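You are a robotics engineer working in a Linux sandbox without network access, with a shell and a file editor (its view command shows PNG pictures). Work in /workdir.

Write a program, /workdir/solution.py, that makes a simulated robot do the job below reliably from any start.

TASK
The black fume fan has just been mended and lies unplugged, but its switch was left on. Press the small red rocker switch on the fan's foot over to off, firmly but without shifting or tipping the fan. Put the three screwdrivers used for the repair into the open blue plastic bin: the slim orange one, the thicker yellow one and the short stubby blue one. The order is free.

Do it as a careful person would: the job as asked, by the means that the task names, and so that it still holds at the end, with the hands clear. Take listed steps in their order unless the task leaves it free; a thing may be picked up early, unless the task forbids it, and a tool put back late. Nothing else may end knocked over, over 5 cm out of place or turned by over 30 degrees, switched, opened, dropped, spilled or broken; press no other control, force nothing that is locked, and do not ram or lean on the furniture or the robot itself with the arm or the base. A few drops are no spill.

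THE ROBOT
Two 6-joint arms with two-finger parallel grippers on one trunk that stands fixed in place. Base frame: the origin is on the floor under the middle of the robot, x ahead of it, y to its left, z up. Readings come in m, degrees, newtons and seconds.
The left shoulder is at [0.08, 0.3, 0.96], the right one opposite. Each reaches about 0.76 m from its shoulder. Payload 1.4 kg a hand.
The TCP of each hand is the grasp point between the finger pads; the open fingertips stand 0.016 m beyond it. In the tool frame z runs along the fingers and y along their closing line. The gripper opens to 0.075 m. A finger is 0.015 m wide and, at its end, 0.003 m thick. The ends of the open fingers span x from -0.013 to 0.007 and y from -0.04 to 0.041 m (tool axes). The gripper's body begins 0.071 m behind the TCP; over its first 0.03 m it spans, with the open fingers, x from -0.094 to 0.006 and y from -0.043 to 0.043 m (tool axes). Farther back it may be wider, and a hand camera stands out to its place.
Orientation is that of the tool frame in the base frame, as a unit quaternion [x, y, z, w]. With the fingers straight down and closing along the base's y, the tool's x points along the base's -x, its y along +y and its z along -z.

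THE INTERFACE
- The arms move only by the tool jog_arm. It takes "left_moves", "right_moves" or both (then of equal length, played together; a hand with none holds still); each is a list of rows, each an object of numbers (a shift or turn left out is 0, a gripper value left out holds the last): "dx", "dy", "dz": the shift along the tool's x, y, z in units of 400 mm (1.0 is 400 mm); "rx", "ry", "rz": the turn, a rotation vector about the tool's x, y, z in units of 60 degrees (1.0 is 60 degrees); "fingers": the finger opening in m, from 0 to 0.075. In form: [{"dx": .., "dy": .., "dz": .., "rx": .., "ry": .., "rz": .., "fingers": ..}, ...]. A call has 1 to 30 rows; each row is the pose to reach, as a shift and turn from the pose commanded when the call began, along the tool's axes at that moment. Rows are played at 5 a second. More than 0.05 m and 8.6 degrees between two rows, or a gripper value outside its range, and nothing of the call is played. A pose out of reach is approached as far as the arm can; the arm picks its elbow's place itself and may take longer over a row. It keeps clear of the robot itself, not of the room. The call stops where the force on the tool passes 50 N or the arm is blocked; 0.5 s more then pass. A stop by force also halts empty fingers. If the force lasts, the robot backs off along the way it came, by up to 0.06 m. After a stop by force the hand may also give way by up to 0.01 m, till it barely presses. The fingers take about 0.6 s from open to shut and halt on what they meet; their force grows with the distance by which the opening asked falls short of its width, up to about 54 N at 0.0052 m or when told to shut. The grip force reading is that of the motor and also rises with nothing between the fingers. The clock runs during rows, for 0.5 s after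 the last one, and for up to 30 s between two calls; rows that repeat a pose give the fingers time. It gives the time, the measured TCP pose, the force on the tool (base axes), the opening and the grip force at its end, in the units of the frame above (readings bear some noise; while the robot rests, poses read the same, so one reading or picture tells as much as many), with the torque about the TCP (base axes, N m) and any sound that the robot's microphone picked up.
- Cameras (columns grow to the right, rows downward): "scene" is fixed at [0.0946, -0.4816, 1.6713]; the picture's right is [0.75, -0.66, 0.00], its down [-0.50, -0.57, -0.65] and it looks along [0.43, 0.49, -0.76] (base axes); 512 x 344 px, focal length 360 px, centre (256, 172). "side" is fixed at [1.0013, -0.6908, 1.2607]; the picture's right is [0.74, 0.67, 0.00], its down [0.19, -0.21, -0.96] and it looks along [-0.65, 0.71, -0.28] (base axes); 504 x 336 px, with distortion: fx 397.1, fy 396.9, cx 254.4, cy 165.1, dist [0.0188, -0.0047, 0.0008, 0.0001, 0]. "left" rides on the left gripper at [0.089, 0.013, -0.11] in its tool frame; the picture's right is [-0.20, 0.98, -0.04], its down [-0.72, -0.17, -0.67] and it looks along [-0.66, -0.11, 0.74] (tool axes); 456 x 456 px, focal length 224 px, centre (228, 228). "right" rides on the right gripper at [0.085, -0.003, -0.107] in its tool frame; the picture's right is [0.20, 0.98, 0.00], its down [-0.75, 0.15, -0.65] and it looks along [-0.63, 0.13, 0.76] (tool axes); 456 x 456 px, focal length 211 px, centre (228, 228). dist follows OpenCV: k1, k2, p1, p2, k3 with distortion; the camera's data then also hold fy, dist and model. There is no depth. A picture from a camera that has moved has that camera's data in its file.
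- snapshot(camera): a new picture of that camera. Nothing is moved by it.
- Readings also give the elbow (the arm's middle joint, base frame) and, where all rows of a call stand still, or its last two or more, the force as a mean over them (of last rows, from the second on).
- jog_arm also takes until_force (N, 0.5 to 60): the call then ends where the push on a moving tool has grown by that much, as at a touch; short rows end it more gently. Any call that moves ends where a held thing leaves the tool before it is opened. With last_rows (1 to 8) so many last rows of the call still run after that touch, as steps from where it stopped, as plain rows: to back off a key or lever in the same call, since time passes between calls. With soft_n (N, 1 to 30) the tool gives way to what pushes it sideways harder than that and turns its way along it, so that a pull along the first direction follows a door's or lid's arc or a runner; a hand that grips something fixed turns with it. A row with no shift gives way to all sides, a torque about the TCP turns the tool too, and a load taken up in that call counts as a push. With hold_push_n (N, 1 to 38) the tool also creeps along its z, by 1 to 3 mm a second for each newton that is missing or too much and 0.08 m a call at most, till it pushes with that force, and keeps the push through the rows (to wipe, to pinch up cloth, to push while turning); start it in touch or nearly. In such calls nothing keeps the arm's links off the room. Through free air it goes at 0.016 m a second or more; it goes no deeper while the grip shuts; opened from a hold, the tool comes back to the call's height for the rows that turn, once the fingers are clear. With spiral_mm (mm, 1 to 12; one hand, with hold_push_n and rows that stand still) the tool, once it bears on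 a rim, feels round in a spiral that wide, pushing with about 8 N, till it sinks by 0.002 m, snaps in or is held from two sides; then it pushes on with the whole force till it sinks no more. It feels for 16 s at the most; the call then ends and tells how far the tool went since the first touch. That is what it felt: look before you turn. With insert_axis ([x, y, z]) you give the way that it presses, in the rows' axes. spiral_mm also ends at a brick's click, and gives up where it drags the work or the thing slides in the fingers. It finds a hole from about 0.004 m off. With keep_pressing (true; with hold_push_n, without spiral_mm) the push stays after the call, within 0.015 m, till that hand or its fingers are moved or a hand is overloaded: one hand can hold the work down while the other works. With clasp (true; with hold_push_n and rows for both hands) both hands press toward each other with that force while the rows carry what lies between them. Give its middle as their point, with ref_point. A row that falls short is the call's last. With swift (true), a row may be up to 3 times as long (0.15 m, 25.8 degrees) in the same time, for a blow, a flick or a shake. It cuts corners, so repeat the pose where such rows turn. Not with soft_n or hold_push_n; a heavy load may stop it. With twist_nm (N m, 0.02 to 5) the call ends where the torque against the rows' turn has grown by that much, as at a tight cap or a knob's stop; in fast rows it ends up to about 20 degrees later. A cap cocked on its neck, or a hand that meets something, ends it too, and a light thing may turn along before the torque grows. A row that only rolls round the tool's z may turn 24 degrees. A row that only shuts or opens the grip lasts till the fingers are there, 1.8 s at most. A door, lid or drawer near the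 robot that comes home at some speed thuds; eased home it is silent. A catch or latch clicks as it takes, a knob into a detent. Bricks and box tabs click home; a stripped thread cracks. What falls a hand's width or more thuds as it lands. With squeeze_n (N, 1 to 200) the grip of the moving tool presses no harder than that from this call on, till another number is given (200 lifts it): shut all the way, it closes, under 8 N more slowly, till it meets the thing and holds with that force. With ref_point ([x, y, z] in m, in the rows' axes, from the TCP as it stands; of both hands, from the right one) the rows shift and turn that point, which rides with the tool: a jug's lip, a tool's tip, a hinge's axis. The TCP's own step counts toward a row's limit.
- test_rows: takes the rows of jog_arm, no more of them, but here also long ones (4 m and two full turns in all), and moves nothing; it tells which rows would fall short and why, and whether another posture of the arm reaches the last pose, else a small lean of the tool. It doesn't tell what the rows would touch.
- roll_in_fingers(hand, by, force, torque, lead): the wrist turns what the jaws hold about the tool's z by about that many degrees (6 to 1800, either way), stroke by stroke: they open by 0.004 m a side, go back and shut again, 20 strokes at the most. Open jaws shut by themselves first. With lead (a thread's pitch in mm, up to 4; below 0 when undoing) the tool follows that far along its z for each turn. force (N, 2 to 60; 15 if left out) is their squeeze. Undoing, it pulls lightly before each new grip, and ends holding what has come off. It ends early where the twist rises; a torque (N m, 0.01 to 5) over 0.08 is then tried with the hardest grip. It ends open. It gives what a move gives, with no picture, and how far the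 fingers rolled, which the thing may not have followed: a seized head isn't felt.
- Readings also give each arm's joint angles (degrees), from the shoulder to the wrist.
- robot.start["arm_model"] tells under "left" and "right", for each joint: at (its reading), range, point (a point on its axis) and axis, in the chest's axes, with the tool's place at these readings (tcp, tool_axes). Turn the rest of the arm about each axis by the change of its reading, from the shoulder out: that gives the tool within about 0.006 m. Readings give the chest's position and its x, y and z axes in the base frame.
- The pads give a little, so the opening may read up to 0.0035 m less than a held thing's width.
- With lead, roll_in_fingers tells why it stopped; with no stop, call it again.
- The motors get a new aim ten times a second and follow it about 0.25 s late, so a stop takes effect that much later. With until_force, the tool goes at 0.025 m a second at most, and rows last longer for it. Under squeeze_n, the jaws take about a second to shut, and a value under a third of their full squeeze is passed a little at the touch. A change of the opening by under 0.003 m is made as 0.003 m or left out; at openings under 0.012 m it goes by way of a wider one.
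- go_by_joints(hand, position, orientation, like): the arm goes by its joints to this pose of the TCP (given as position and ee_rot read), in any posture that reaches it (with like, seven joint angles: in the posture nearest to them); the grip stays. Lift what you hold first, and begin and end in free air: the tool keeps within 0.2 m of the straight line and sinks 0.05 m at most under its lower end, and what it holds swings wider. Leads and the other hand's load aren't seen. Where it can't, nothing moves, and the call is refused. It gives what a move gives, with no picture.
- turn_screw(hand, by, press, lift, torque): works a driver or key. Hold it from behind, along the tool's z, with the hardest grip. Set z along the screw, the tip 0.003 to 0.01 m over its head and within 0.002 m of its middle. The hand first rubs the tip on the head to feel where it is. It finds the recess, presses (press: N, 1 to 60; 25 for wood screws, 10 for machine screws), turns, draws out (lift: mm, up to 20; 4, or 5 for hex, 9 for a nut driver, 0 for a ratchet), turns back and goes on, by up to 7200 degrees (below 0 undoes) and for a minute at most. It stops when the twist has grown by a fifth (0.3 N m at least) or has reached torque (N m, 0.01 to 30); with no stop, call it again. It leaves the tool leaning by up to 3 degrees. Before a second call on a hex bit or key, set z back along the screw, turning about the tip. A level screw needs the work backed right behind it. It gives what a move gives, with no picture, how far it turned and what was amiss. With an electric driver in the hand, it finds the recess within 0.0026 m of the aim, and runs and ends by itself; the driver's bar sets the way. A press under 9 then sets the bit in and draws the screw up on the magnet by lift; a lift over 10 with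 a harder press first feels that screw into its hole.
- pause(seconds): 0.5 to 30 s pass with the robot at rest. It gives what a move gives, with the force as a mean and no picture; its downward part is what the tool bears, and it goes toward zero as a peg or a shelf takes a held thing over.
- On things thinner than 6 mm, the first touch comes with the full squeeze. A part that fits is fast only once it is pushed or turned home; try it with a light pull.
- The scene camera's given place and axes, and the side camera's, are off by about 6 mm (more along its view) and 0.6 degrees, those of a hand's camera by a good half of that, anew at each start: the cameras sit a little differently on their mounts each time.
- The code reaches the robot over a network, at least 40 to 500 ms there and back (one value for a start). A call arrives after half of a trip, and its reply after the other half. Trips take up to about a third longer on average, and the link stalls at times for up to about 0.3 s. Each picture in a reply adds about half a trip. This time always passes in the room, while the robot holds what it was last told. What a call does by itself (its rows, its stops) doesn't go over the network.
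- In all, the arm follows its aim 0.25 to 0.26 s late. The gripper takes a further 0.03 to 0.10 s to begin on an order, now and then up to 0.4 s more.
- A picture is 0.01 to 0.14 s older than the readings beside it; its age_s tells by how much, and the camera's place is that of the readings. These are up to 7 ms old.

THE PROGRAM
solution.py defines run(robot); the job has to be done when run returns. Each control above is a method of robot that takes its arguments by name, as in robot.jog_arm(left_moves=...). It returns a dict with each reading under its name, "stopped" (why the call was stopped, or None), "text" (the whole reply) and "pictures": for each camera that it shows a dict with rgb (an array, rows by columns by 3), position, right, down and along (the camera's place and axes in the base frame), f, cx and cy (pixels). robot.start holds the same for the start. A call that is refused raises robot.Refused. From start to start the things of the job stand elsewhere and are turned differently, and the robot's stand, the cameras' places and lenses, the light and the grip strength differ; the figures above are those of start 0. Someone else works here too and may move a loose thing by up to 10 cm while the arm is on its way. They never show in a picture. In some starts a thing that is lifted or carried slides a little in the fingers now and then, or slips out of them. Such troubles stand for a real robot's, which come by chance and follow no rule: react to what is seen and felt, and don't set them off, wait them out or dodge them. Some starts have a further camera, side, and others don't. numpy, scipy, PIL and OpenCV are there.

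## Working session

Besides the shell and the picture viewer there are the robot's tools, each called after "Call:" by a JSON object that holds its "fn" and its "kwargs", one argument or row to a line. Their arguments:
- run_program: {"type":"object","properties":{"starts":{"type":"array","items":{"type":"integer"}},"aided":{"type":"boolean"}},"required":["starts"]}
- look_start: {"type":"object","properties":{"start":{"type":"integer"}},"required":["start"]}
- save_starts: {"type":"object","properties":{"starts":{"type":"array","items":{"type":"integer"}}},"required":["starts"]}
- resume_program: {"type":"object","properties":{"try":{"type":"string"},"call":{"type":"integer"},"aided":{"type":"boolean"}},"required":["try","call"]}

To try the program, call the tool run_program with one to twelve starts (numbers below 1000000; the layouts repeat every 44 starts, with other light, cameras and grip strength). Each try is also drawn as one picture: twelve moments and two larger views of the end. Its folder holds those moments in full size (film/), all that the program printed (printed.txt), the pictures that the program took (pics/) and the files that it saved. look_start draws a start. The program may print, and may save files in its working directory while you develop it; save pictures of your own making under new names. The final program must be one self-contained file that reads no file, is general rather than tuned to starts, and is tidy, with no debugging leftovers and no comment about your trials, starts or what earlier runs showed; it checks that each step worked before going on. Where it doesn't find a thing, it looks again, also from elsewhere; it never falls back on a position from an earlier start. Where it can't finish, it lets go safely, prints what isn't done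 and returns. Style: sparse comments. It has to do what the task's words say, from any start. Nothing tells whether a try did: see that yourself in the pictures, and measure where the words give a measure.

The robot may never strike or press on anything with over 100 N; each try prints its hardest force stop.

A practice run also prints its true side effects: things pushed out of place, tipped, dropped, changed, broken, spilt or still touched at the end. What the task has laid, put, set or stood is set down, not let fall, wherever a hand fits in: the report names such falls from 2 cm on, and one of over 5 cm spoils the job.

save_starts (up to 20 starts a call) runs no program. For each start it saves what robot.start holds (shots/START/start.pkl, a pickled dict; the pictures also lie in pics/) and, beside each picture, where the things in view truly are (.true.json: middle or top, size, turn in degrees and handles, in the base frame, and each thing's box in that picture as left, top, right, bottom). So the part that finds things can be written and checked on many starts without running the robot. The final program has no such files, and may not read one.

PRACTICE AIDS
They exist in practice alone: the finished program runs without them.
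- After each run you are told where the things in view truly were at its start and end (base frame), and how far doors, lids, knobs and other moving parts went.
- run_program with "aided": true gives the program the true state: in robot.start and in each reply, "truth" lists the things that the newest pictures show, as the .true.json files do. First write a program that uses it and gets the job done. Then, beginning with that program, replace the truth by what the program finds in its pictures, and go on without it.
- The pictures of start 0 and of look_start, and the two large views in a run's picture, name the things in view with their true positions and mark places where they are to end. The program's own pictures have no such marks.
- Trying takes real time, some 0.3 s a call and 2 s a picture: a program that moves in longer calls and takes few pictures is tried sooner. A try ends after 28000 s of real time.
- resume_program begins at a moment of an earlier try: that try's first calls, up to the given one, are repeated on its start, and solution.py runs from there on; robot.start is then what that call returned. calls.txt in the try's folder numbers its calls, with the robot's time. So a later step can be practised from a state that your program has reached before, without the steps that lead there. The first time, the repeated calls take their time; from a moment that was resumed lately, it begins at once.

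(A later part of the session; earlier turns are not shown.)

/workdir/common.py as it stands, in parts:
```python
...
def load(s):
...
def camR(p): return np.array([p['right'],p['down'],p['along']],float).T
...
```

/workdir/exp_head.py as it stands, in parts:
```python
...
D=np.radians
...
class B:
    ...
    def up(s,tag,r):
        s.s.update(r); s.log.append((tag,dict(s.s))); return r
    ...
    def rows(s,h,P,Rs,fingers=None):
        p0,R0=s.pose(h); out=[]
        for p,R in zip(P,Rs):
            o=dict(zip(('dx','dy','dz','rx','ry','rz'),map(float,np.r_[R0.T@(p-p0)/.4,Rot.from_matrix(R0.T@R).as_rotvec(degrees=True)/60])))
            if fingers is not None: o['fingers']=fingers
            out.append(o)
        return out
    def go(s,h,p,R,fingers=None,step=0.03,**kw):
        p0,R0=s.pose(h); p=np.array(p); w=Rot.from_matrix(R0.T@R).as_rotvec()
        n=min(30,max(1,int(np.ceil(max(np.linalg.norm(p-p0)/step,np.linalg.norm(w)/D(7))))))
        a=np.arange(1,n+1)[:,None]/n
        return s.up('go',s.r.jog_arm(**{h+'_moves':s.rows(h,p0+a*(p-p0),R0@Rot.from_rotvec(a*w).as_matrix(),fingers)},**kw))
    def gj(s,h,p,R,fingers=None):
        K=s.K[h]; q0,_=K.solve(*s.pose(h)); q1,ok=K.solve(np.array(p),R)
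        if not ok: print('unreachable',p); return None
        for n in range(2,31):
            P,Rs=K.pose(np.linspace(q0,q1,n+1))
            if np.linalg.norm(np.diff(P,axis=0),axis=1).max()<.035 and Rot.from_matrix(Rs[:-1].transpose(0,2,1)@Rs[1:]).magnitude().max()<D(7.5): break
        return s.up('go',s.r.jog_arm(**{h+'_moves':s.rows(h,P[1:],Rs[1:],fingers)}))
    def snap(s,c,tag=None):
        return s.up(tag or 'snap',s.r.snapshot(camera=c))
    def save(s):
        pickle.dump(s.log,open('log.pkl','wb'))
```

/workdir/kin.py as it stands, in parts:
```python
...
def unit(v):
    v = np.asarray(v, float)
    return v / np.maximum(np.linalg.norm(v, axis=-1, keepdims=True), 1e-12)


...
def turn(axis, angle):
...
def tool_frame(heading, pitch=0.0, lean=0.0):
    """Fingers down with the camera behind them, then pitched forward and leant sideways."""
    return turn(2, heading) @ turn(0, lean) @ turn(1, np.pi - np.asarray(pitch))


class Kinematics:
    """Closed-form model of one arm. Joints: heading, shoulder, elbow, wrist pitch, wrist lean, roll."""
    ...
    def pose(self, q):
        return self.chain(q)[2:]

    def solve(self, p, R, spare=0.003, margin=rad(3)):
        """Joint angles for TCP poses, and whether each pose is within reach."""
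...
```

View /workdir/v/a.png

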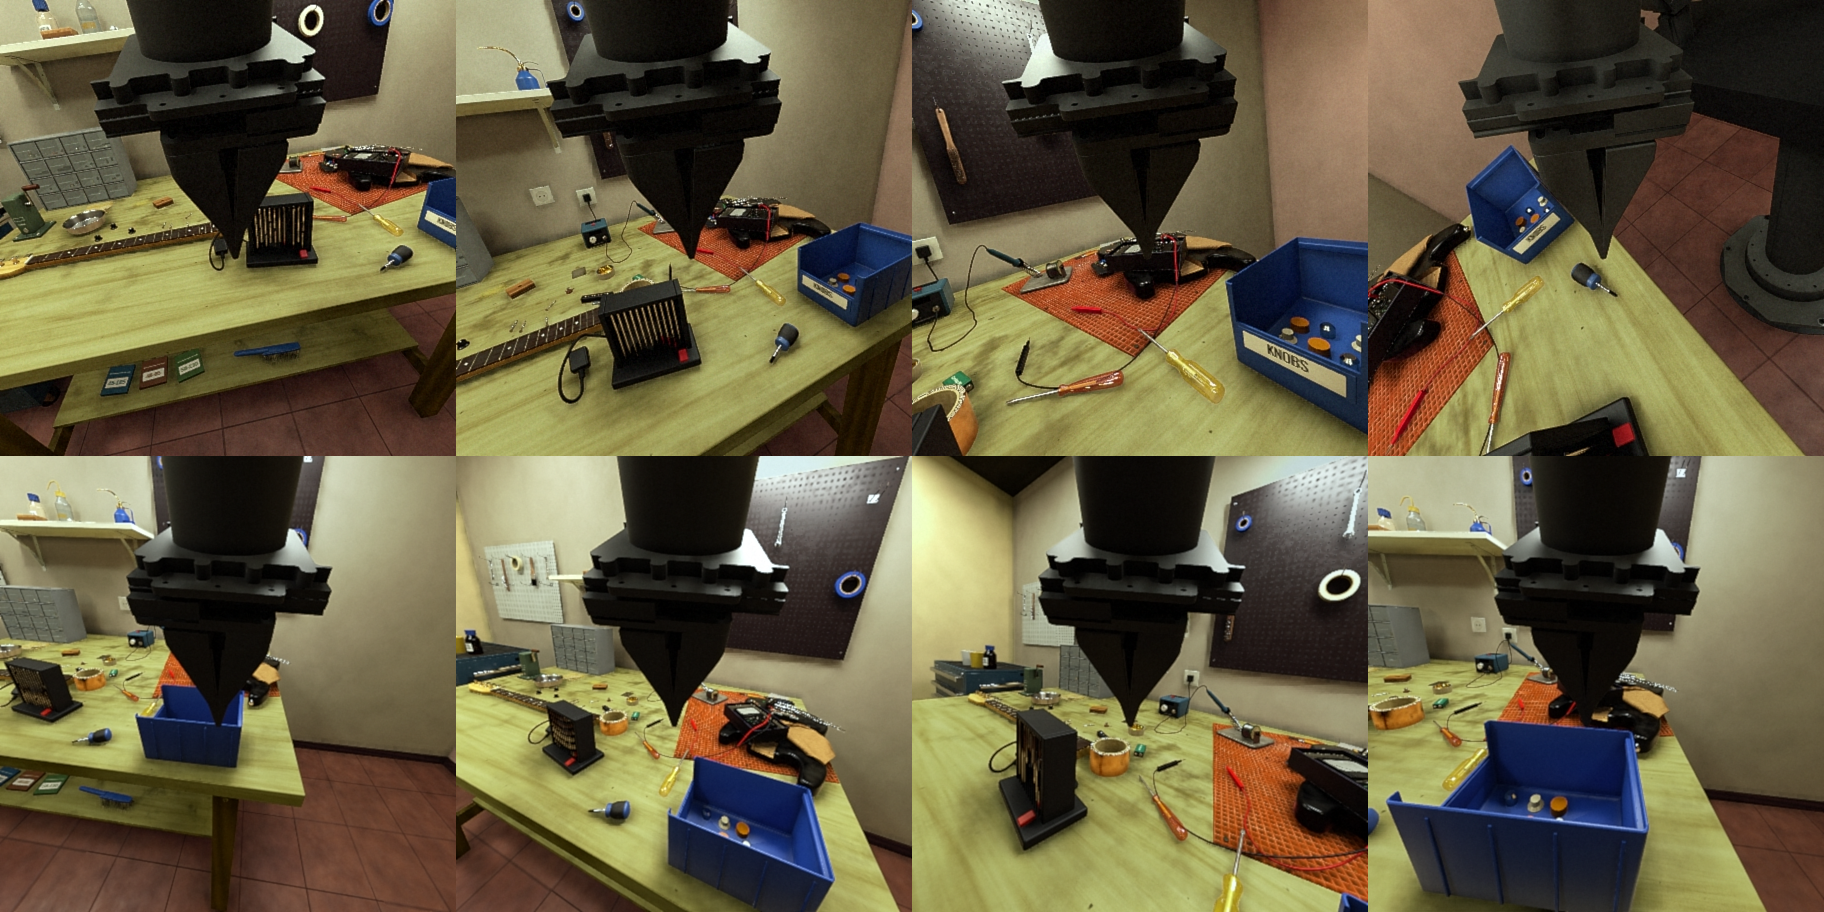

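```bash
cd /workdir; cat > ba.py <<'E'
from common import *
import cv2, time
from scipy.sparse import lil_matrix
def grip_mask(p,tcp,R,w):
    parts=[[(x,y,z) for x in(-.094,.008) for y in(-.05,.05) for z in(-.062,-.11)],[(x,y,z) for x in(-.08,-.01) for y in(-.035,.035) for z in(-.1,-.19)]]
    for s in(1,-1):
        parts.append([(x,s*(w/2+y),z) for x,y,z in[(.006,-.003,.02),(.006,.006,.02),(-.013,-.003,.02),(-.013,.006,.02),(.008,-.003,-.07),(.008,.03,-.07),(-.06,-.003,-.07),(-.06,.03,-.07),(.008,.03,-.05)]])
    m=np.zeros(p['rgb'].shape[:2],np.uint8)
    for P in parts:
        X=(np.array(P)@R.T+tcp-p['position'])@camR(p); X[:,2]=np.maximum(X[:,2],.005)
        cv2.fillConvexPoly(m,cv2.convexHull((X[:,:2]/X[:,2:]*p['f']+[p['cx'],p['cy']]).astype(np.int32)),255)
    return cv2.dilate(m,np.ones((15,15),np.uint8))
sift=cv2.SIFT_create(1200,contrastThreshold=0.015)
def feats(h,r):
    p=r['pictures'][h]; m=None
    if h in('left','right'): m=255-grip_mask(p,np.array(r[h+'_position']),Ro.from_quat(r[h+'_ee_rot']).as_matrix(),r[h+'_grip_width'])
    k,d=sift.detectAndCompute(cv2.cvtColor(p['rgb'],cv2.COLOR_RGB2GRAY),m)
    uv=np.array([a.pt for a in k])+.25
    ray=np.c_[(uv-[p['cx'],p['cy']])/p['f'],np.ones(len(uv))]@camR(p).T
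    d=np.sqrt(d/d.sum(1,keepdims=True))
    return dict(h=h,r=r,c=np.array(p['position']),ray=ray/np.linalg.norm(ray,axis=1,keepdims=True),d=d,uv=uv)
def epi(ca,ra,cb,rb):
    t=cb-ca; na=np.cross(t,ra); nb=np.cross(t,rb)
    return (na*rb).sum(-1)/np.sqrt((na**2).sum(-1)+(nb**2).sum(-1))
def tri(ca,ra,cb,rb):
    t=cb-ca; k=(ra*rb).sum(-1); a=(t*ra).sum(-1); b=(t*rb).sum(-1)
    da=(a-k*b)/(1-k*k+1e-12); db=(k*a-b)/(1-k*k+1e-12)
    return ca+da[:,None]*ra,da,db
def adjust(V):
    M=[]
    for i in range(len(V)):
        for j in range(i):
            a,b=V[i],V[j]
            if np.linalg.norm(a['c']-b['c'])<.03: continue
            S=np.sqrt(np.maximum(2-2*a['d']@b['d'].T,0)); k=S.argmin(1); s=np.partition(S,1,axis=1)
            g=np.flatnonzero((s[:,0]<.8*s[:,1])&(S.argmin(0)[k]==np.arange(len(k))))
            g=g[np.abs(epi(a['c'],a['ray'][g],b['c'],b['ray'][k[g]]))<.12]
            M.append(np.c_[np.full(len(g),i),np.full(len(g),j),a['ray'][g],b['ray'][k[g]]])
    M=np.concatenate(M); I=M[:,0].astype(int); J=M[:,1].astype(int)
    C=np.array([v['c'] for v in V]); sd=np.array([[.006]*3+[.05]*3 if v['h'] in('left','right') else [.005]*3+[.008]*3 for v in V])
    x=np.zeros((len(V),6))
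    def app(xa,xb): return C[I]+xa[:,:3],Ro.from_rotvec(xa[:,3:]).apply(M[:,2:5]),C[J]+xb[:,:3],Ro.from_rotvec(xb[:,3:]).apply(M[:,5:8])
    for sc in [.04,.03,.02,.014,.01,.007,.005,.004,.003,.003]+[.002]*10:
        ca,ra,cb,rb=app(x[I],x[J]); t=cb-ca; e=epi(ca,ra,cb,rb)
        na=np.cross(t,ra); nb=np.cross(t,rb); n=np.sqrt((na**2).sum(-1)+(nb**2).sum(-1))[:,None]
        gt=np.cross(ra,rb)/n; gt-=t*((gt*t).sum(1)/(t*t).sum(1))[:,None]
        A=np.zeros((len(M),len(V),6)); k=np.arange(len(M))
        A[k,I]=np.c_[-gt,np.cross(ra,-nb)/n]; A[k,J]=np.c_[gt,np.cross(rb,na)/n]
        A=A.reshape(len(M),-1); w=1/(1+(e/sc/2)**2)**2/sc**2
        H=A.T@(A*w[:,None])+np.diag(1/sd.ravel()**2)
        x-=np.linalg.solve(H,A.T@(w*e)+x.ravel()/sd.ravel()**2).reshape(-1,6)
    ca,ra,cb,rb=app(x[I],x[J]); X,da,db=tri(ca,ra,cb,rb); ok=(np.abs(e)<.004)&(da>0)&(db>0)
    return x,X[ok&((ra*rb).sum(1)<.99)],np.bincount(np.r_[I[ok],J[ok]],minlength=len(V)),len(M)
if __name__=='__main__':
    np.set_printoptions(precision=1,suppress=True,linewidth=200)
    for s in [0,3,4,8]:
        L=pickle.load(open(f'runs/004_start{s}/log.pkl','rb')); t0=time.time()
        V=[feats(list(r['pictures'])[0],r) for t,r in L if t in('snap','park')]
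        x,X,n,N=adjust(V); zt=load(s)[1]['knob bin']['foot_top_z'][0]
        z=X[(X[:,0]>.4)&(X[:,0]<1)&(abs(X[:,1])<.6),2]; g=np.arange(.65,.95,.001); sc=np.exp(-.5*((z-g[:,None])/.004)**2).sum(1)
        print('start',s,N,round(time.time()-t0,1),'ztable err',(g[sc.argmax()]-zt)*1e3,sc.max(),len(z))
        for v,e,k in zip(V,x,n):
            h,r=v['h'],v['r']; o=''
            if h in('left','right'):
                tcp=np.array(r[h+'_position']); R=Ro.from_quat(r[h+'_ee_rot']).as_matrix()
                o=f"tcp {(e[:3]+np.cross(e[3:],tcp-v['c']))*1e3} rot_tool {np.degrees(R.T@e[3:])} q {np.array(r[h+'_joint angles'])[[0,1,3,4,5,6]].round().astype(int)}"
            if s in(0,3): print(h[:1],k,e[:3]*1e3,np.degrees(e[3:]),o)
E
python3 ba.py
```

```text
start 0 3987 1.5 ztable err 7.000000000000228 587.4546004952663 1320
s 162 [-2.6  1.  -6.3] [ 0.2 -0.8  0.5] 
s 10 [ 4.2  2.8 -5.4] [-0.4 -0.4 -0.1] 
l 220 [ 5.4 -6.5  3.4] [-1.1  5.3  2.1] tcp [-0.9 -3.4 -7.5] rot_tool [ 0.3  5.3 -2.4] q [ -8 -11  93  78  88  -7]
l 408 [ 4.7 -1.3  2.4] [-0.5  5.6  1.9] tcp [ -0.2   2.6 -10.1] rot_tool [-0.5  5.6 -2. ] q [ 0  6 67 79 89  0]
l 329 [6.2 1.6 2.1] [2.1 5.9 1.9] tcp [  2.    7.7 -12.2] rot_tool [-1.4  6.2 -1.4] q [20 12 60 80 92  5]
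l 207 [ 8.3  7.1 -0.1] [2.9 5.8 2.1] tcp [  4.4  14.1 -14.4] rot_tool [-0.5  6.5 -2. ] q [27 26 61 69 89 -3]
l 97 [  0.5   1.1 -14.9] [4.7 4.7 2.1] tcp [ -4.7   9.9 -22.8] rot_tool [ 6.   3.4 -0.8] q [ 35  19  76  62  96 -76]
l 261 [15.3  7.9 -7.1] [2.7 6.5 2. ] tcp [  3.8  16.  -17.5] rot_tool [-6.7  1.1 -2.6] q [18 18 74 63 81 69]
l 250 [7.  1.3 2.3] [-0.5  5.6  1.6] tcp [  2.2   4.5 -10.7] rot_tool [-0.4  5.6 -1.7] q [ 0 20 70 60 90  1]
l 219 [ 3.7 -6.   2.2] [-1.2  5.2  2.1] tcp [-2.5 -3.1 -8.5] rot_tool [ 0.4  5.2 -2.3] q [ -8 -11  94  77  88  -8]
r 347 [-5.2 -5.5  2.2] [-1.7 -0.7  3.4] tcp [-4.6 -0.7  3.5] rot_tool [ 0.5 -0.7 -3.8] q [ -7 -11  94  78  88  -7]
r 708 [-8.8 -3.8  1.1] [-1.9 -0.9  2.6] tcp [-8.2  0.1  3. ] rot_tool [ 0.4 -0.9 -3.2] q [ 0  6 66 80 89  0]
r 589 [-6.7 -5.6  1.3] [-2.  -1.7  2.7] tcp [-6.7 -1.7  3.7] rot_tool [ 0.8 -1.2 -3.5] q [20 12 60 80 92  4]
r 379 [-4.3 -4.   3.9] [-2.  -2.2  2.8] tcp [-5.  -1.1  5.7] rot_tool [ 1.4 -0.9 -3.7] q [27 26 59 70 89 -2]
r 225 [ 1.4  4.9 13.8] [-1.9 -2.   2.9] tcp [ 0.   2.  10.9] rot_tool [ 1.2  1.1 -3.7] q [ 35  18  77  61  96 -76]
r 383 [-15.7   4.2  -1.3] [-2.3 -2.2  3. ] tcp [-10.3   5.5   3.7] rot_tool [-0.3 -1.6 -4.1] q [19 18 75 63 82 70]
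r 457 [-8.2  3.5  3.4] [-2.1 -0.8  2.7] tcp [-7.7  7.5  4.9] rot_tool [ 0.5 -0.7 -3.3] q [ 0 20 70 60 89  0]
r 407 [-5.8 -4.4  2. ] [-1.7 -0.7  3.3] tcp [-5.1  0.3  3.4] rot_tool [ 0.5 -0.7 -3.7] q [ -8 -11  94  77  88  -7]
start 3 4981 1.7 ztable err -2.9999999999998916 789.0146376364978 1699
s 302 [ 0.9  4.1 -6.5] [-0.4  0.6  0.2] 
s 32 [ 2.  -0.3 -0.2] [ 0.1 -0.4  0.1] 
l 317 [1.5 3.3 1.2] [ 0.2 -0.  -0.7] tcp [1.4 2.2 1.2] rot_tool [-0.  -0.   0.7] q [ -8 -11  94  78  88  -7]
l 490 [0.6 2.5 1. ] [ 0.2 -0.  -0.3] tcp [0.5 1.9 1. ] rot_tool [-0.  -0.   0.4] q [ 0  6 67 80 89  0]
l 478 [ 1.3 -0.3  2.5] [ 0.5 -0.1 -0.5] tcp [ 1.  -0.8  2.2] rot_tool [-0.2  0.1  0.7] q [20 12 60 81 92  4]
l 432 [ 1.5 -0.8 -0.4] [ 0.8 -0.2 -0.3] tcp [ 1.3 -0.9 -1. ] rot_tool [-0.4  0.2  0.7] q [31 51 28 62 92  2]
l 341 [ 1.1 -1.2  0.7] [ 0.7 -0.2 -0.6] tcp [ 0.6 -1.4  0.2] rot_tool [-0.4  0.2  0.8] q [27 25 72 58 89 -3]
l 236 [-4.3 -1.6 -0.6] [ 1.  -0.7 -0.2] tcp [-3.3  0.1 -2.1] rot_tool [-0.4  1.   0.6] q [ 35  16  86  53  96 -76]
l 484 [ 1.9  3.8 -0.6] [ 0.4 -0.4 -0.8] tcp [3.  3.  0.4] rot_tool [ 0.1 -0.2  1. ] q [19 17 84 54 81 70]
l 253 [ 3.2 -0.5  0.2] [ 0.2  0.1 -0.6] tcp [ 3.  -1.6 -0.1] rot_tool [0.1 0.1 0.6] q [ 0 19 80 51 90  0]
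l 241 [1.1 3.9 2.1] [ 0.2  0.  -0.7] tcp [0.9 2.6 2. ] rot_tool [ 0.  -0.   0.7] q [ -7 -11  94  77  88  -6]
r 292 [-1.2 -0.9  0.8] [ 1.  -1.7  1.8] tcp [0.6 3.9 4.1] rot_tool [-1.6 -1.7 -1.4] q [ -8 -11  94  78  88  -7]
r 585 [-2.3 -1.2  1.9] [ 0.7 -1.3  1.8] tcp [-1.4  3.1  4.8] rot_tool [-1.4 -1.3 -1.2] q [ 0  6 66 79 90  0]
r 462 [-1.8 -0.6 -2.8] [ 0.8 -1.2  1.9] tcp [-2.   3.8  0.1] rot_tool [-1.3 -1.4 -1.5] q [20 12 60 80 92  4]
r 459 [ 2.4 -5.7 -1.4] [ 0.1 -0.7  1.9] tcp [ 0.4 -2.1  0. ] rot_tool [-1.  -0.7 -1.7] q [31 51 29 62 91  2]
r 360 [-0.3 -1.8  2.4] [ 0.7 -0.6  1.8] tcp [-1.8  2.   4.1] rot_tool [-1.  -0.9 -1.6] q [27 25 71 59 89 -3]
r 313 [ 1.4  0.7 -4.7] [ 1.  -0.   1.7] tcp [-1.2  2.7 -3.1] rot_tool [ 0.3 -1.6 -1.2] q [ 35  16  86  54  96 -76]
r 486 [-5.1 -3.8  4.8] [ 0.4 -0.8  1.9] tcp [-3.1 -0.2  6. ] rot_tool [-0.9  0.6 -1.8] q [19 17 84 54 82 70]
r 253 [-3.3 -0.8  1.5] [ 0.6 -1.3  2. ] tcp [-2.5  3.8  4.3] rot_tool [-1.5 -1.3 -1.4] q [ 0 19 80 51 90  1]
r 280 [-1.8 -0.7  1. ] [ 0.9 -1.7  1.8] tcp [-0.1  4.   4.5] rot_tool [-1.5 -1.7 -1.4] q [ -8 -11  94  76  88  -7]
start 4 6579 1.5 ztable err 1.1102230246251565e-13 1953.2309928723507 3022
start 8 2313 1.0 ztable err 5.0000000000002265 255.6786999033925 632
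```

```bash
cd /workdir; cat > ba2.py <<'E'
from ba import *
from kin import *
def matches(V):
    M=[]
    for i in range(len(V)):
        for j in range(i):
            a,b=V[i],V[j]
            if np.linalg.norm(a['c']-b['c'])<.03: continue
            S=np.sqrt(np.maximum(2-2*a['d']@b['d'].T,0)); k=S.argmin(1); s=np.partition(S,1,axis=1)
            g=np.flatnonzero((s[:,0]<.8*s[:,1])&(S.argmin(0)[k]==np.arange(len(k))))
            g=g[np.abs(epi(a['c'],a['ray'][g],b['c'],b['ray'][k[g]]))<.12]
            M.append(np.c_[np.full(len(g),i),np.full(len(g),j),a['ray'][g],b['ray'][k[g]]])
    return np.concatenate(M)
def joint_jac(K,v):
    r=v['r'];h=v['h']; p=np.array(r[h+'_position']); R=Ro.from_quat(r[h+'_ee_rot']).as_matrix()
    q,_=K.solve(p,R); m=R.T@(v['c']-p); J=[]
    for k in range(6):
        p2,R2=K.pose(q+1e-5*np.eye(6)[k]); J.append(np.r_[p2+R2@m-v['c'],Ro.from_matrix(R2@R.T).as_rotvec()]/1e-5)
    for k in range(3): J.append(np.r_[R[:,k],0,0,0])
    for k in range(3): J.append(np.r_[0,0,0,R[:,k]])
    return np.array(J).T
def anchors(v,T,x):
    p=v['r']['pictures'][v['h']]; R=Ro.from_rotvec(x[3:]).as_matrix()@camR(p); out=[]
    im=p['rgb'].astype(float)+8
    for t in T:
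        if t['name']=='fume fan switch': P=np.array(t['centre']); m=(im[...,0]>2.5*im[...,1])&(im[...,0]>60); rr=.012
        elif t['name']=='barrel knob': P=np.array(t['centre']); m=(im[...,0]>1.8*im[...,2])&(im[...,0]>50); rr=.0125
        else: continue
        X=(P-v['c']-x[:3])@R
        if X[2]<.05: continue
        uv=X[:2]/X[2]*p['f']+[p['cx'],p['cy']]
        n,l,st,c=cv2.connectedComponentsWithStats(m.astype(np.uint8)); k=np.linalg.norm(c-uv,axis=1).argmin()
        A=np.pi*(rr*p['f']/X[2])**2*np.linalg.norm(X)/X[2]
        if np.linalg.norm(c[k]-uv)<.015*p['f']/X[2] and (.5 if 'sw' in t['name'] else .9)*A<st[k,4]<1.5*A:
            out.append((P,unit(camR(p)@np.r_[(c[k]+.5-[p['cx'],p['cy']])/p['f'],1])))
    return out
def adjust2(V,M,K,x,AN=None,sj=.04,sv=(.001,.004)):
    I=M[:,0].astype(int); J=M[:,1].astype(int); C=np.array([v['c'] for v in V]); x=x.copy()
    G=np.zeros((len(V),6,24))
    for i,v in enumerate(V):
        if v['h'] in K: o=12*(v['h']=='right'); G[i,:,o:o+12]=joint_jac(K[v['h']],v)
    G=G.reshape(-1,24); st=np.tile(np.r_[np.ones(6)*sj,[.002]*3,[.004]*3],2)**2
    sd=np.array([[sv[0]]*3+[sv[1]]*3 if v['h'] in K else [.005]*3+[.008]*3 for v in V])
    Pi=np.linalg.inv((G*st)@G.T+np.diag(sd.ravel()**2))
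    def app(xa,xb): return C[I]+xa[:,:3],Ro.from_rotvec(xa[:,3:]).apply(M[:,2:5]),C[J]+xb[:,:3],Ro.from_rotvec(xb[:,3:]).apply(M[:,5:8])
    for sc in [.004,.003,.003]+[.002]*15:
        ca,ra,cb,rb=app(x[I],x[J]); t=cb-ca; e=epi(ca,ra,cb,rb)
        na=np.cross(t,ra); nb=np.cross(t,rb); n=np.sqrt((na**2).sum(-1)+(nb**2).sum(-1))[:,None]
        gt=np.cross(ra,rb)/n; gt-=t*((gt*t).sum(1)/(t*t).sum(1))[:,None]
        A=np.zeros((len(M),len(V),6)); k=np.arange(len(M))
        A[k,I]=np.c_[-gt,np.cross(ra,-nb)/n]; A[k,J]=np.c_[gt,np.cross(rb,na)/n]
        A=A.reshape(len(M),-1); w=1/(1+(e/sc/2)**2)**2/sc**2
        H=A.T@(A*w[:,None])+Pi; g=A.T@(w*e)+Pi@x.ravel(); ca_=0
        if AN:
            for i,an in enumerate(AN):
                for P,r in an:
                    r=Ro.from_rotvec(x[i,3:]).apply(r); d=P-C[i]-x[i,:3]; L=np.linalg.norm(d); ee=r-d/L
                    B=np.c_[(np.eye(3)-np.outer(r,r))/L,np.cross(np.eye(3),r).T]; ww=1/.004**2/(1+ee@ee/.008**2)
                    H[6*i:6*i+6,6*i:6*i+6]+=ww*B.T@B; g[6*i:6*i+6]+=ww*B.T@ee; ca_+=2*np.log(1+ee@ee/.008**2)
        x-=np.linalg.solve(H,g).reshape(-1,6)
    ca,ra,cb,rb=app(x[I],x[J]); X,da,db=tri(ca,ra,cb,rb); ok=(np.abs(e)<.004)&(da>0)&(db>0)
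    th=st*(G.T@Pi@x.ravel()); u=(e/sc/2)**2
    nll=(2*u/(1+u)).sum()+ca_+.5*x.ravel()@Pi@x.ravel()+.5*np.linalg.slogdet(H)[1]-.5*np.linalg.slogdet(Pi)[1]
    return x,X[ok&((ra*rb).sum(1)<.99)],th,x-(G@th).reshape(-1,6),nll
def ztab(X):
    z=X[(X[:,0]>.4)&(X[:,0]<1)&(abs(X[:,1])<.6),2]; g=np.arange(.65,.95,.001); sc=np.exp(-.5*((z-g[:,None])/.004)**2).sum(1); return g[sc.argmax()]
if __name__=='__main__':
    np.set_printoptions(precision=1,suppress=True,linewidth=200)
    for s in [0,3,4,8]:
        L=pickle.load(open(f'runs/004_start{s}/log.pkl','rb')); st=L[0][1]
        K={h:Kinematics(st['arm_model'][h],np.array(st['chest position'])) for h in('left','right')}
        V=[feats(list(r['pictures'])[0],r) for t,r in L if t in('snap','park')]
        T=list({str(t['centre']):t for _,r in L for t in r['truth']}.values())
        x,X,n,N=adjust(V); zt=load(s)[1]['knob bin']['foot_top_z'][0]; M=matches(V)
        AN=[anchors(v,T,e) for v,e in zip(V,x)]
        print('start',s,sum(map(len,AN)))
        for an in (None,AN):
          for sv in[(.0005,.002),(.001,.003),(.003,.003)]:
            x2,X,th,res,nll=adjust2(V,M,K,x,an,sv=sv)
            print('  ',bool(an),round(nll),'dz',round((ztab(X)-zt)*1e3),np.degrees(th[:6]),th[6:9]*1e3,np.degrees(th[12:18]),th[18:21]*1e3,'res',(res[2:,:3].std(0)*1e3),np.degrees(res[2:,3:].std(0)).round(2))
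        for i in (2,5,-5,-1):
            v=V[i];e=x2[i];print('     tcp err',v['h'],(e[:3]+np.cross(e[3:],np.array(v['r'][v['h']+'_position'])-v['c']))*1e3)
E
python3 ba2.py
```

```text
start 0 12
   False 2880 dz -4 [ 2.5  0.9  1.4  5.5  1.3 -1.2] [-5.4 -0.6  4.3] [ 3.   0.3 -0.5  1.   2.3 -2.4] [ 4.8 -3.  -7. ] res [0.5 0.4 0.4] [0.1 0.1 0.1]
   False 2870 dz -6 [ 2.8  1.4  1.4  4.8  1.3 -0.9] [-5.  -1.2  2.5] [ 2.7  0.3 -0.9  1.4  2.2 -2.5] [ 4.2 -2.6 -3.4] res [1.  0.7 0.8] [0.1 0.1 0.1]
   False 2881 dz -7 [ 2.1  2.2  1.3  3.8  1.4 -1.1] [-3.  -1.2  0.2] [ 1.9 -0.6 -0.2  1.5  2.1 -2.8] [ 2.4 -1.8 -0.9] res [1.9 1.4 2.1] [0.1 0.1 0.1]
   True 2965 dz -3 [ 2.3  1.2  0.6  5.7  1.3 -1.1] [-6.3 -1.2  5.5] [ 2.7  0.2 -0.5  1.1  2.3 -2.4] [ 5.  -3.1 -7.4] res [0.5 0.5 0.4] [0.1 0.1 0.1]
   True 2945 dz 1 [ 2.1  2.3 -0.8  5.2  1.6 -0.6] [-7.7 -3.4  4.4] [ 1.6 -0.2 -0.9  1.7  2.4 -2.6] [ 4.  -2.8 -4.8] res [1.2 1.2 1.2] [0.2 0.1 0.2]
   True 2911 dz 3 [ 1.4  4.7 -2.9  5.1  1.4 -0.8] [-4.8 -3.   0.1] [ 0.7 -0.3 -2.   2.6  2.1 -3. ] [ 1.6 -1.6 -1.4] res [2.2 2.8 3. ] [0.2 0.1 0.1]
     tcp err left [ 0.9 -6.4 -9.9]
     tcp err left [  5.2   8.5 -16. ]
     tcp err right [-5.3 -8.9  8.1]
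     tcp err right [-7.8 -7.  12.8]
start 3 9
   False 3438 dz -10 [-0.   1.  -0.6  0.3 -0.5  0.6] [-2.2 -2.1 -1.4] [-0.7  0.5  0.6 -1.1 -2.2 -1.9] [ 1.3  0.8 -3.9] res [0.3 0.4 0.3] [0.1 0.1 0.1]
   False 3446 dz -8 [-0.   1.  -0.8  0.4 -0.5  0.6] [-2.2 -2.2 -1.2] [-0.7  0.2  0.5 -0.9 -2.1 -1.9] [ 1.1  0.9 -2.6] res [0.5 0.7 0.6] [0.1 0.1 0.1]
   False 3480 dz -6 [-0.3  0.9 -1.3  0.9 -0.6  0.5] [-2.2 -1.2 -1.2] [-0.7 -0.3  0.3 -0.3 -2.1 -1.7] [ 0.5  0.7 -1.2] res [1.1 1.1 1.7] [0.1 0.1 0.1]
   True 3448 dz -5 [-0.2  0.9 -0.8  0.5 -0.5  0.5] [-2.6 -2.2 -2.7] [-0.7  0.2  0.6 -1.  -2.1 -1.8] [ 1.1  0.8 -5.8] res [0.3 0.4 0.3] [0.1 0.1 0.1]
   True 3453 dz -4 [-0.3  0.8 -1.   0.7 -0.6  0.5] [-2.6 -2.3 -2.3] [-0.6 -0.1  0.6 -0.7 -2.1 -1.8] [ 0.9  0.8 -4.3] res [0.6 0.6 0.6] [0.1 0.1 0.1]
   True 3485 dz -3 [-0.5  0.9 -1.6  1.3 -0.7  0.4] [-2.4 -1.4 -1.5] [-0.7 -0.4  0.2  0.  -2.1 -1.7] [ 0.3  0.7 -1.5] res [1.3 1.1 1.8] [0.1 0.1 0.1]
     tcp err left [ 2.4 -1.   6.9]
     tcp err left [-0.  -3.3 -0.4]
     tcp err right [-3.1  0.3  5.4]
     tcp err right [-0.4  2.9  5.7]
start 4 5
   False 3314 dz -7 [-0.4  1.2 -0.3  1.3 -2.9  3.9] [ 2.2 -0.4  1.3] [ 0.5  1.  -0.3  0.2  0.3  3.7] [ 0.8  0.8 -3. ] res [0.3 0.4 0.3] [0.1 0.1 0.1]
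   False 3329 dz -7 [-0.3  1.4 -0.6  1.4 -2.9  4. ] [ 2.1 -0.5  1.2] [ 0.4  1.  -0.6  0.4  0.4  3.7] [ 0.8  0.7 -2.1] res [0.5 0.6 0.6] [0.1 0.1 0.1]
   False 3362 dz -7 [-0.5  1.6 -1.   1.5 -2.9  4. ] [1.3 0.  0.4] [ 0.1  0.8 -1.   1.   0.5  3.6] [ 1.  -0.3 -1.2] res [1.  1.3 1.4] [0.1 0.1 0.1]
   True 3338 dz -5 [-0.6  1.3 -0.8  1.5 -2.9  3.9] [ 1.9 -0.5  2. ] [ 0.3  0.7 -0.1  0.1  0.4  3.7] [ 0.8  0.7 -4. ] res [0.3 0.5 0.3] [0.1 0.1 0.1]
   True 3346 dz -2 [-0.8  1.6 -1.7  1.8 -2.8  4. ] [ 1.1 -1.1  2.4] [-0.   0.5 -0.4  0.4  0.6  3.7] [ 0.7  0.7 -4.2] res [0.7 0.8 0.7] [0.1 0.1 0.1]
   True 3370 dz -2 [-1.   1.9 -2.1  2.1 -2.9  3.9] [ 0.4 -0.7  0.4] [-0.2  0.5 -1.4  1.6  0.6  3.6] [ 0.6 -0.2 -2. ] res [1.5 1.5 1.5] [0.1 0.1 0.1]
     tcp err left [-0.7  5.2  0.8]
     tcp err left [ 3.2  2.2 -8.7]
     tcp err right [-3.5 -0.9  2.3]
     tcp err right [-3.3 -1.5  8.3]
start 8 6
   False 2179 dz -8 [ 1.2  1.   0.7  1.4  1.2 -0. ] [-0.2 -0.2  1. ] [ 0.8  0.   1.1 -1.6 -0.8  3.3] [-0.3 -4.5 -1.5] res [0.1 0.3 0.3] [0.1 0.1 0.1]
   False 2188 dz -9 [1.  1.1 0.9 1.  1.1 0.1] [-1.8 -0.6  0.4] [ 0.6 -0.1  1.3 -1.6 -0.7  3.4] [ 0.4 -4.4 -0.5] res [0.4 0.7 0.8] [0.1 0.1 0.1]
   False 2209 dz -5 [0.7 1.2 0.2 1.4 0.9 0. ] [-1.6 -0.7 -0.4] [ 0.1 -0.5  1.1 -1.2 -1.   3.2] [ 0.4 -3.3  0.1] res [0.9 1.7 1.6] [0.1 0.1 0.1]
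   True 2206 dz -1 [ 0.9  1.6 -1.1  1.9  1.4  0.4] [-2.4 -1.   1.4] [ 0.1 -0.3  0.5 -0.9 -0.7  3.3] [-0.5 -4.6 -1.9] res [0.2 0.4 0.4] [0.1 0.1 0.1]
   True 2204 dz -1 [ 0.9  1.6 -0.9  1.5  1.3  0.5] [-2.6 -1.2  1. ] [ 0.  -0.4  0.5 -0.9 -0.7  3.3] [-0.3 -4.5 -0.8] res [0.4 0.8 0.9] [0.2 0.1 0.1]
   True 2218 dz -2 [ 0.7  2.3 -1.5  1.7  1.1  0.3] [-2.3 -1.2 -0.4] [-0.4 -0.2  0.1 -0.8 -1.   3. ] [-0.1 -3.1 -0. ] res [0.9 1.9 1.7] [0.2 0.1 0.1]
     tcp err left [ 3.8 -3.  -3.1]
     tcp err left [ 3.9  3.6 -7.7]
     tcp err right [ 3.2 -0.8  2.6]
     tcp err right [ 3.7 -1.6  1.3]
```

```bash
cd /workdir; cat kin.py exp_head.py > solution.py; cat >> solution.py <<'E'
def run(robot):
    b=B(robot); out=[]
    try:
        T={t['name']:t for t in robot.start['truth']}
        zt=T['knob bin']['foot_top_z'][0]; h='left'
        def rel(d,n=1,still=0,**kw):
            p,R=b.pose(h); P=[p+np.array(d)*min(1,(k+1)/n) for k in range(n+still)]
            return b.up('go',robot.jog_arm(left_moves=b.rows(h,P,[R]*len(P)),**kw))
        R=tool_frame(D(20),D(30))
        b.gj(h,[.56,.52,zt+.15],R,fingers=0.0)
        b.go(h,[.56,.52,zt+.03],R)
        for k in range(22):
            o=rel([0,0,-.003 if k<13 else .003],1,2); out.append(f"step {k} {np.array(o['left_position'])-[0,0,zt]} {o['left_ft_force']}")
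        b.go(h,[.56,.52,zt+.03],R)
        o=rel([0,0,0],1,14,hold_push_n=3); out.append(f"hold {np.array(o['left_position'])-[0,0,zt]} {o['left_ft_force']} {o['text'][-300:]}")
        b.go(h,[.56,.52,zt+.1],R)
        for pitch,roll,w in[(15,0,0),(30,0,0),(42,0,0),(50,0,0),(58,0,0),(70,0,0),(60,40,0),(30,90,0),(50,90,0),(62,90,0),(75,90,0),(75,-90,0),(60,112,0),(30,90,.075),(50,90,.075),(70,90,.075),(70,-90,.075),(30,0,.04)]:
            R=tool_frame(D(22),D(pitch))@turn(2,D(roll)); x=.55 if pitch<20 else .60 if pitch<45 else .66
            b.gj(h,[x,.5,zt+.13],R,fingers=w)
            b.go(h,[x,.5,zt+.08],R); s=''
            for k in range(5):
                z0=b.pose(h)[0][2]
                o=b.go(h,[x,.5,zt-.015],R,step=.005,until_force=12)
                s+=f" {o['left_position'][2]-zt:.4f}({o['left_ft_force'][2]})"
                if z0-o['left_position'][2]<.002: break
            out.append(f"{pitch} {roll} {w} down_tool {-b.pose(h)[1][2]} {s}")
            b.go(h,[x,.5,zt+.13],R)
    finally:
        open('out.txt','w').write('\n'.join(out))
E
```

```text
(no output)
```

Call:
{"fn": "run_program", "kwargs": {
  "starts": [3],
  "aided": true
}}

```text
start 3: the program ran to its end; ended at 228 s after 116 calls; force stops 0; side effects: none; picture: runs/005_start3/film.png
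truly, at the start (base frame, m): fume fan switch middle [0.564, 0.163, 0.824], turned to 12.0 degrees (shut -12.0, open 12.0); fume fan middle [0.606, 0.204, 0.87], turned -101.0 degrees; flat screwdriver middle [0.734, 0.055, 0.805], turned 58.0 degrees; knob bin middle [0.548, -0.244, 0.856], turned -179.0 degrees; stubby screwdriver middle [0.51, -0.003, 0.813], turned 112.0 degrees; cross-head screwdriver middle [0.673, -0.08, 0.812], turned 0.0 degrees; barrel knob middle [0.514, -0.174, 0.808], turned -85.0 degrees; skirted knob middle [0.543, -0.178, 0.809], turned -132.0 degrees; fan rotor middle [0.606, 0.204, 0.876], turned to 0.0 degrees (shut 0.0, open 360.0); dome knob middle [0.584, -0.183, 0.811], turned -179.0 degrees; fume fan cord middle [0.649, 0.298, 0.822]; fume fan plug middle [0.654, 0.336, 0.816], turned -88.0 degrees; roll of copper tape middle [0.766, 0.198, 0.823], turned -90.0 degrees; black test lead middle [0.779, -0.11, 0.831]; red test lead middle [0.81, -0.175, 0.841]
truly, at the end (base frame, m): fume fan switch middle [0.564, 0.163, 0.824], turned to 12.0 degrees (shut -12.0, open 12.0); fume fan middle [0.606, 0.204, 0.87], turned -101.0 degrees; flat screwdriver middle [0.734, 0.055, 0.805], turned 58.0 degrees; knob bin middle [0.548, -0.244, 0.856], turned -179.0 degrees; stubby screwdriver middle [0.51, -0.003, 0.813], turned 112.0 degrees; cross-head screwdriver middle [0.673, -0.08, 0.812], turned 0.0 degrees; barrel knob middle [0.514, -0.174, 0.808], turned -85.0 degrees; skirted knob middle [0.543, -0.178, 0.809], turned -132.0 degrees; fume fan plug middle [0.654, 0.336, 0.816], turned -88.0 degrees; bass neck middle [0.754, 0.652, 0.817], turned -90.0 degrees; dome knob middle [0.584, -0.183, 0.811], turned -179.0 degrees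; fume fan cord middle [0.649, 0.298, 0.822]; neck screw middle [0.835, 0.423, 0.801], turned 12.0 degrees; neck screw middle [0.851, 0.477, 0.801], turned -3.0 degrees; neck screw middle [0.866, 0.5, 0.801], turned -7.0 degrees; fan rotor middle [0.606, 0.204, 0.876], turned to 0.0 degrees (shut 0.0, open 360.0)
truly, parts that move: fume fan switch turns from -12 (shut) to 12 (open) degrees: 12 at the start, 12 to 12 on the way, 12 at the end; fan rotor turns from 0 (shut) to 360 (open) degrees: 0 at the start, 0 to 0 on the way, 0 at the end
unreachable [0.55, 0.5, 0.929]
unreachable [0.6, 0.5, 0.929]
unreachable [0.6, 0.5, 0.929]
```

```bash
cd /workdir; cat runs/*5_start3/out.txt
```

```text
step 0 [0.5633 0.521  0.0324] [0.2, 0.6, 1.8]
step 1 [0.5635 0.5208 0.0292] [-0.3, 0.5, 1.8]
step 2 [0.5635 0.5214 0.0259] [0.9, 0.2, 2.2]
step 3 [0.564  0.5213 0.0236] [0.4, -0.1, 1.7]
step 4 [0.5636 0.5212 0.0203] [0.0, 0.0, 1.8]
step 5 [0.5634 0.5214 0.0176] [-0.9, -1.4, 2.1]
step 6 [0.5636 0.5212 0.0174] [-3.4, -1.5, 3.1]
step 7 [0.5637 0.521  0.0172] [-1.3, -1.1, 4.3]
step 8 [0.5636 0.5214 0.0169] [-0.2, 0.0, 6.2]
step 9 [0.5637 0.5212 0.0166] [-3.9, -2.1, 6.4]
step 10 [0.5638 0.5211 0.0166] [-0.9, -1.1, 8.4]
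step 11 [0.5637 0.5214 0.0164] [-1.9, -0.9, 8.9]
step 12 [0.5636 0.5214 0.0163] [-1.6, -0.2, 10.8]
step 13 [0.5634 0.5216 0.0165] [0.0, 0.0, 9.8]
step 14 [0.5633 0.5219 0.0167] [0.6, -1.0, 9.3]
step 15 [0.5635 0.5216 0.0168] [-1.1, 0.3, 7.6]
step 16 [0.5635 0.5213 0.017 ] [-1.2, -0.5, 6.5]
step 17 [0.5634 0.5214 0.0171] [-1.4, -0.1, 6.5]
step 18 [0.5634 0.5215 0.0173] [-1.3, -0.6, 3.4]
step 19 [0.5635 0.5212 0.0175] [-1.6, -0.3, 3.8]
step 20 [0.5635 0.5215 0.0175] [-2.2, -0.4, 2.4]
step 21 [0.5636 0.5212 0.0178] [-1.0, -0.9, 0.0]
hold [0.565  0.5218 0.0172] [-9.1, -3.4, 4.9] t_gripper_force: 0.0
right_joint angles: [0.4, 26.8, 0.0, 93.3, 59.8, 90.3, -0.3]
right_elbow: [0.1991, -0.299, 1.196]
left joints allow a turn about the tool's z of: [110.0, -120.0]
chest position: [0.0001, -0.0001, 0.96]
chest axes: [[1.0, 0.0, 0.0002], [0.0, 1.0, 0.0001], [-0.0002, -0.0001, 1.0]]
15 0 0 down_tool [0.2683 0.0019 0.9633]  0.0651(0.4) 0.0676(0.7)
30 0 0 down_tool [0.5124 0.002  0.8587]  0.0644(0.7) 0.0179(1.5) 0.0182(-0.8)
42 0 0 down_tool [ 0.6809 -0.0027  0.7323]  0.0155(9.7) 0.0169(0.1)
50 0 0 down_tool [ 0.7678 -0.0002  0.6407]  0.0165(-0.1) 0.0167(0.9)
58 0 0 down_tool [ 0.8449 -0.0037  0.5349]  0.0195(0.2) 0.0214(0.2)
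70 0 0 down_tool [ 0.9462 -0.0015  0.3236]  0.0556(1.4) 0.0577(0.1)
60 40 0 down_tool [ 0.6667 -0.5681  0.4825]  0.0147(0.4) 0.0145(0.7)
30 90 0 down_tool [-0.0082 -0.4919  0.8706]  0.0151(0.9) 0.0149(-0.4)
50 90 0 down_tool [-0.0108 -0.775   0.6318]  0.0125(0.5) 0.0125(0.2)
62 90 0 down_tool [ 0.0007 -0.8967  0.4426]  0.0102(0.3) 0.0101(-2.3)
75 90 0 down_tool [ 0.0194 -0.9811  0.1924]  0.0276(-3.8) 0.0285(0.0)
75 -90 0 down_tool [-0.0167  0.9747  0.2229]  0.0276(-2.3) 0.0280(0.4)
60 112 0 down_tool [-0.3273 -0.8165  0.4757]  0.0305(-0.6) 0.0309(0.1)
30 90 0.075 down_tool [-0.0022 -0.4842  0.875 ]  0.0341(1.1) 0.0333(0.9)
50 90 0.075 down_tool [-0.0109 -0.7743  0.6328]  0.0424(-1.5) 0.0423(0.4)
70 90 0.075 down_tool [-0.0029 -0.9509  0.3095]  0.0450(-2.2) 0.0453(-0.5)
70 -90 0.075 down_tool [-0.0055  0.9475  0.3198]  0.0458(-1.1) 0.0455(-1.6)
30 0 0.04 down_tool [0.5103 0.0018 0.86  ]  0.0399(-1.0) 0.0183(0.4) 0.0180(0.6)
```

```bash
cd /workdir; cat kin.py exp_head.py > solution.py; cat >> solution.py <<'E'
def run(robot):
    b=B(robot); out=[]
    try:
        T={t['name']:t for t in robot.start['truth']}
        zt=T['knob bin']['foot_top_z'][0]; h='left'
        def rel(d,n=1,still=0,**kw):
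            p,R=b.pose(h); P=[p+np.array(d)*min(1,(k+1)/n) for k in range(n+still)]
            return b.up('go',robot.jog_arm(left_moves=b.rows(h,P,[R]*len(P)),**kw))
        b.gj('right',[.30,-.33,1.07],tool_frame(0,D(20)),fingers=0)
        b.gj('left',[.30,.33,1.07],tool_frame(0,D(20)),fingers=0.04)
        b.gj('left',[.36,.12,1.04],tool_frame(0,D(15)))
        b.gj('right',[.40,-.06,1.05],tool_frame(D(60),D(50)))
        b.snap('right','grip')
        b.gj('left',[.36,.12,1.04],tool_frame(D(85),0,D(-15)))
        b.snap('right','grip')
        b.gj('right',[.30,-.33,1.07],tool_frame(0,D(20)))
        sw=T['fume fan switch']; yaw=D(T['fume fan']['yaw']+90); n=np.array([np.cos(yaw),np.sin(yaw),0])
        R=tool_frame(yaw-np.pi/2,0,D(35)); print(R[:,2])
        P=np.array(sw['handles'][1])-R[:,2]*.016
        b.gj(h,P-n*.1+[0,0,.13],R,fingers=0); b.snap(h,'sw')
        b.go(h,P-n*.03+[0,0,.04],R); b.snap(h,'sw')
        b.go(h,P-n*.02+[0,0,.01],R); b.snap(h,'sw')
        b.go(h,P+[0,0,.01],R);b.go(h,P+[0,0,.01],R); b.snap(h,'sw')
        for k in range(12):
            o=rel([0,0,-.004],1,2); t={t['name']:t for t in o['truth']}
            out.append(f"step {k} {np.array(o['left_position'])-P} {o['left_ft_force']} {t.get('fume fan switch',{}).get('now')} {t['fume fan']['centre']} {[(k,v) for k,v in o.items() if k not in robot.start and 'allow' not in k]}")
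        b.snap(h,'sw')
        rel([0,0,.05],5)
        b.go(h,P-n*.02+[0,0,.01],R); b.snap(h,'sw')
        b.go(h,P-n*.03+[0,0,.04],R); b.snap(h,'sw')
        b.go(h,P-n*.1+[0,0,.13],R); b.snap(h,'sw')
    finally:
        open('out.txt','w').write('\n'.join(out)); b.save()
E
```

```text
(no output)
```

Call:
{"fn": "run_program", "kwargs": {
  "starts": [3],
  "aided": true
}}

```text
start 3: the program ran to its end; ended at 47 s after 37 calls; force stops 0; side effects: none; picture: runs/006_start3/film.png
truly, at the start (base frame, m): fume fan switch middle [0.564, 0.163, 0.824], turned to 12.0 degrees (shut -12.0, open 12.0); fume fan middle [0.606, 0.204, 0.87], turned -101.0 degrees; flat screwdriver middle [0.734, 0.055, 0.805], turned 58.0 degrees; knob bin middle [0.548, -0.244, 0.856], turned -179.0 degrees; stubby screwdriver middle [0.51, -0.003, 0.813], turned 112.0 degrees; cross-head screwdriver middle [0.673, -0.08, 0.812], turned 0.0 degrees; barrel knob middle [0.514, -0.174, 0.808], turned -85.0 degrees; skirted knob middle [0.543, -0.178, 0.809], turned -132.0 degrees; fan rotor middle [0.606, 0.204, 0.876], turned to 0.0 degrees (shut 0.0, open 360.0); dome knob middle [0.584, -0.183, 0.811], turned -179.0 degrees; fume fan cord middle [0.649, 0.298, 0.822]; fume fan plug middle [0.654, 0.336, 0.816], turned -88.0 degrees; roll of copper tape middle [0.766, 0.198, 0.823], turned -90.0 degrees; black test lead middle [0.779, -0.11, 0.831]; red test lead middle [0.81, -0.175, 0.841]
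truly, at the end (base frame, m): fume fan switch middle [0.572, 0.16, 0.824], turned to -11.9 degrees (shut -12.0, open 12.0); fume fan middle [0.611, 0.204, 0.87], turned -98.0 degrees; flat screwdriver middle [0.734, 0.055, 0.805], turned 58.0 degrees; knob bin middle [0.548, -0.244, 0.856], turned -179.0 degrees; stubby screwdriver middle [0.51, -0.003, 0.813], turned 112.0 degrees; cross-head screwdriver middle [0.673, -0.08, 0.812], turned 0.0 degrees; fan rotor middle [0.61, 0.204, 0.876], turned to -0.4 degrees (shut 0.0, open 360.0); fume fan cord middle [0.649, 0.3, 0.822]; fume fan plug middle [0.655, 0.336, 0.816], turned -88.0 degrees; roll of copper tape middle [0.766, 0.198, 0.823], turned -90.0 degrees; barrel knob middle [0.514, -0.174, 0.808], turned -85.0 degrees; barrel knob middle [0.546, -0.222, 0.808], turned 9.0 degrees; skirted knob middle [0.543, -0.178, 0.809], turned -132.0 degrees; barrel knob middle [0.581, -0.253, 0.808], turned 103.0 degrees; skirted knob middle [0.582, -0.219, 0.809], turned -38.0 degrees; dome knob middle [0.584, -0.183, 0.811], turned -179.0 degrees
truly, parts that move: fume fan switch turns from -12 (shut) to 12 (open) degrees: 12 at the start, -12 to 12 on the way, -11.9 at the end; fan rotor turns from 0 (shut) to 360 (open) degrees: 0 at the start, -0.4 to 0 on the way, -0.4 at the end
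[ 0.563  -0.1094 -0.8192]
```

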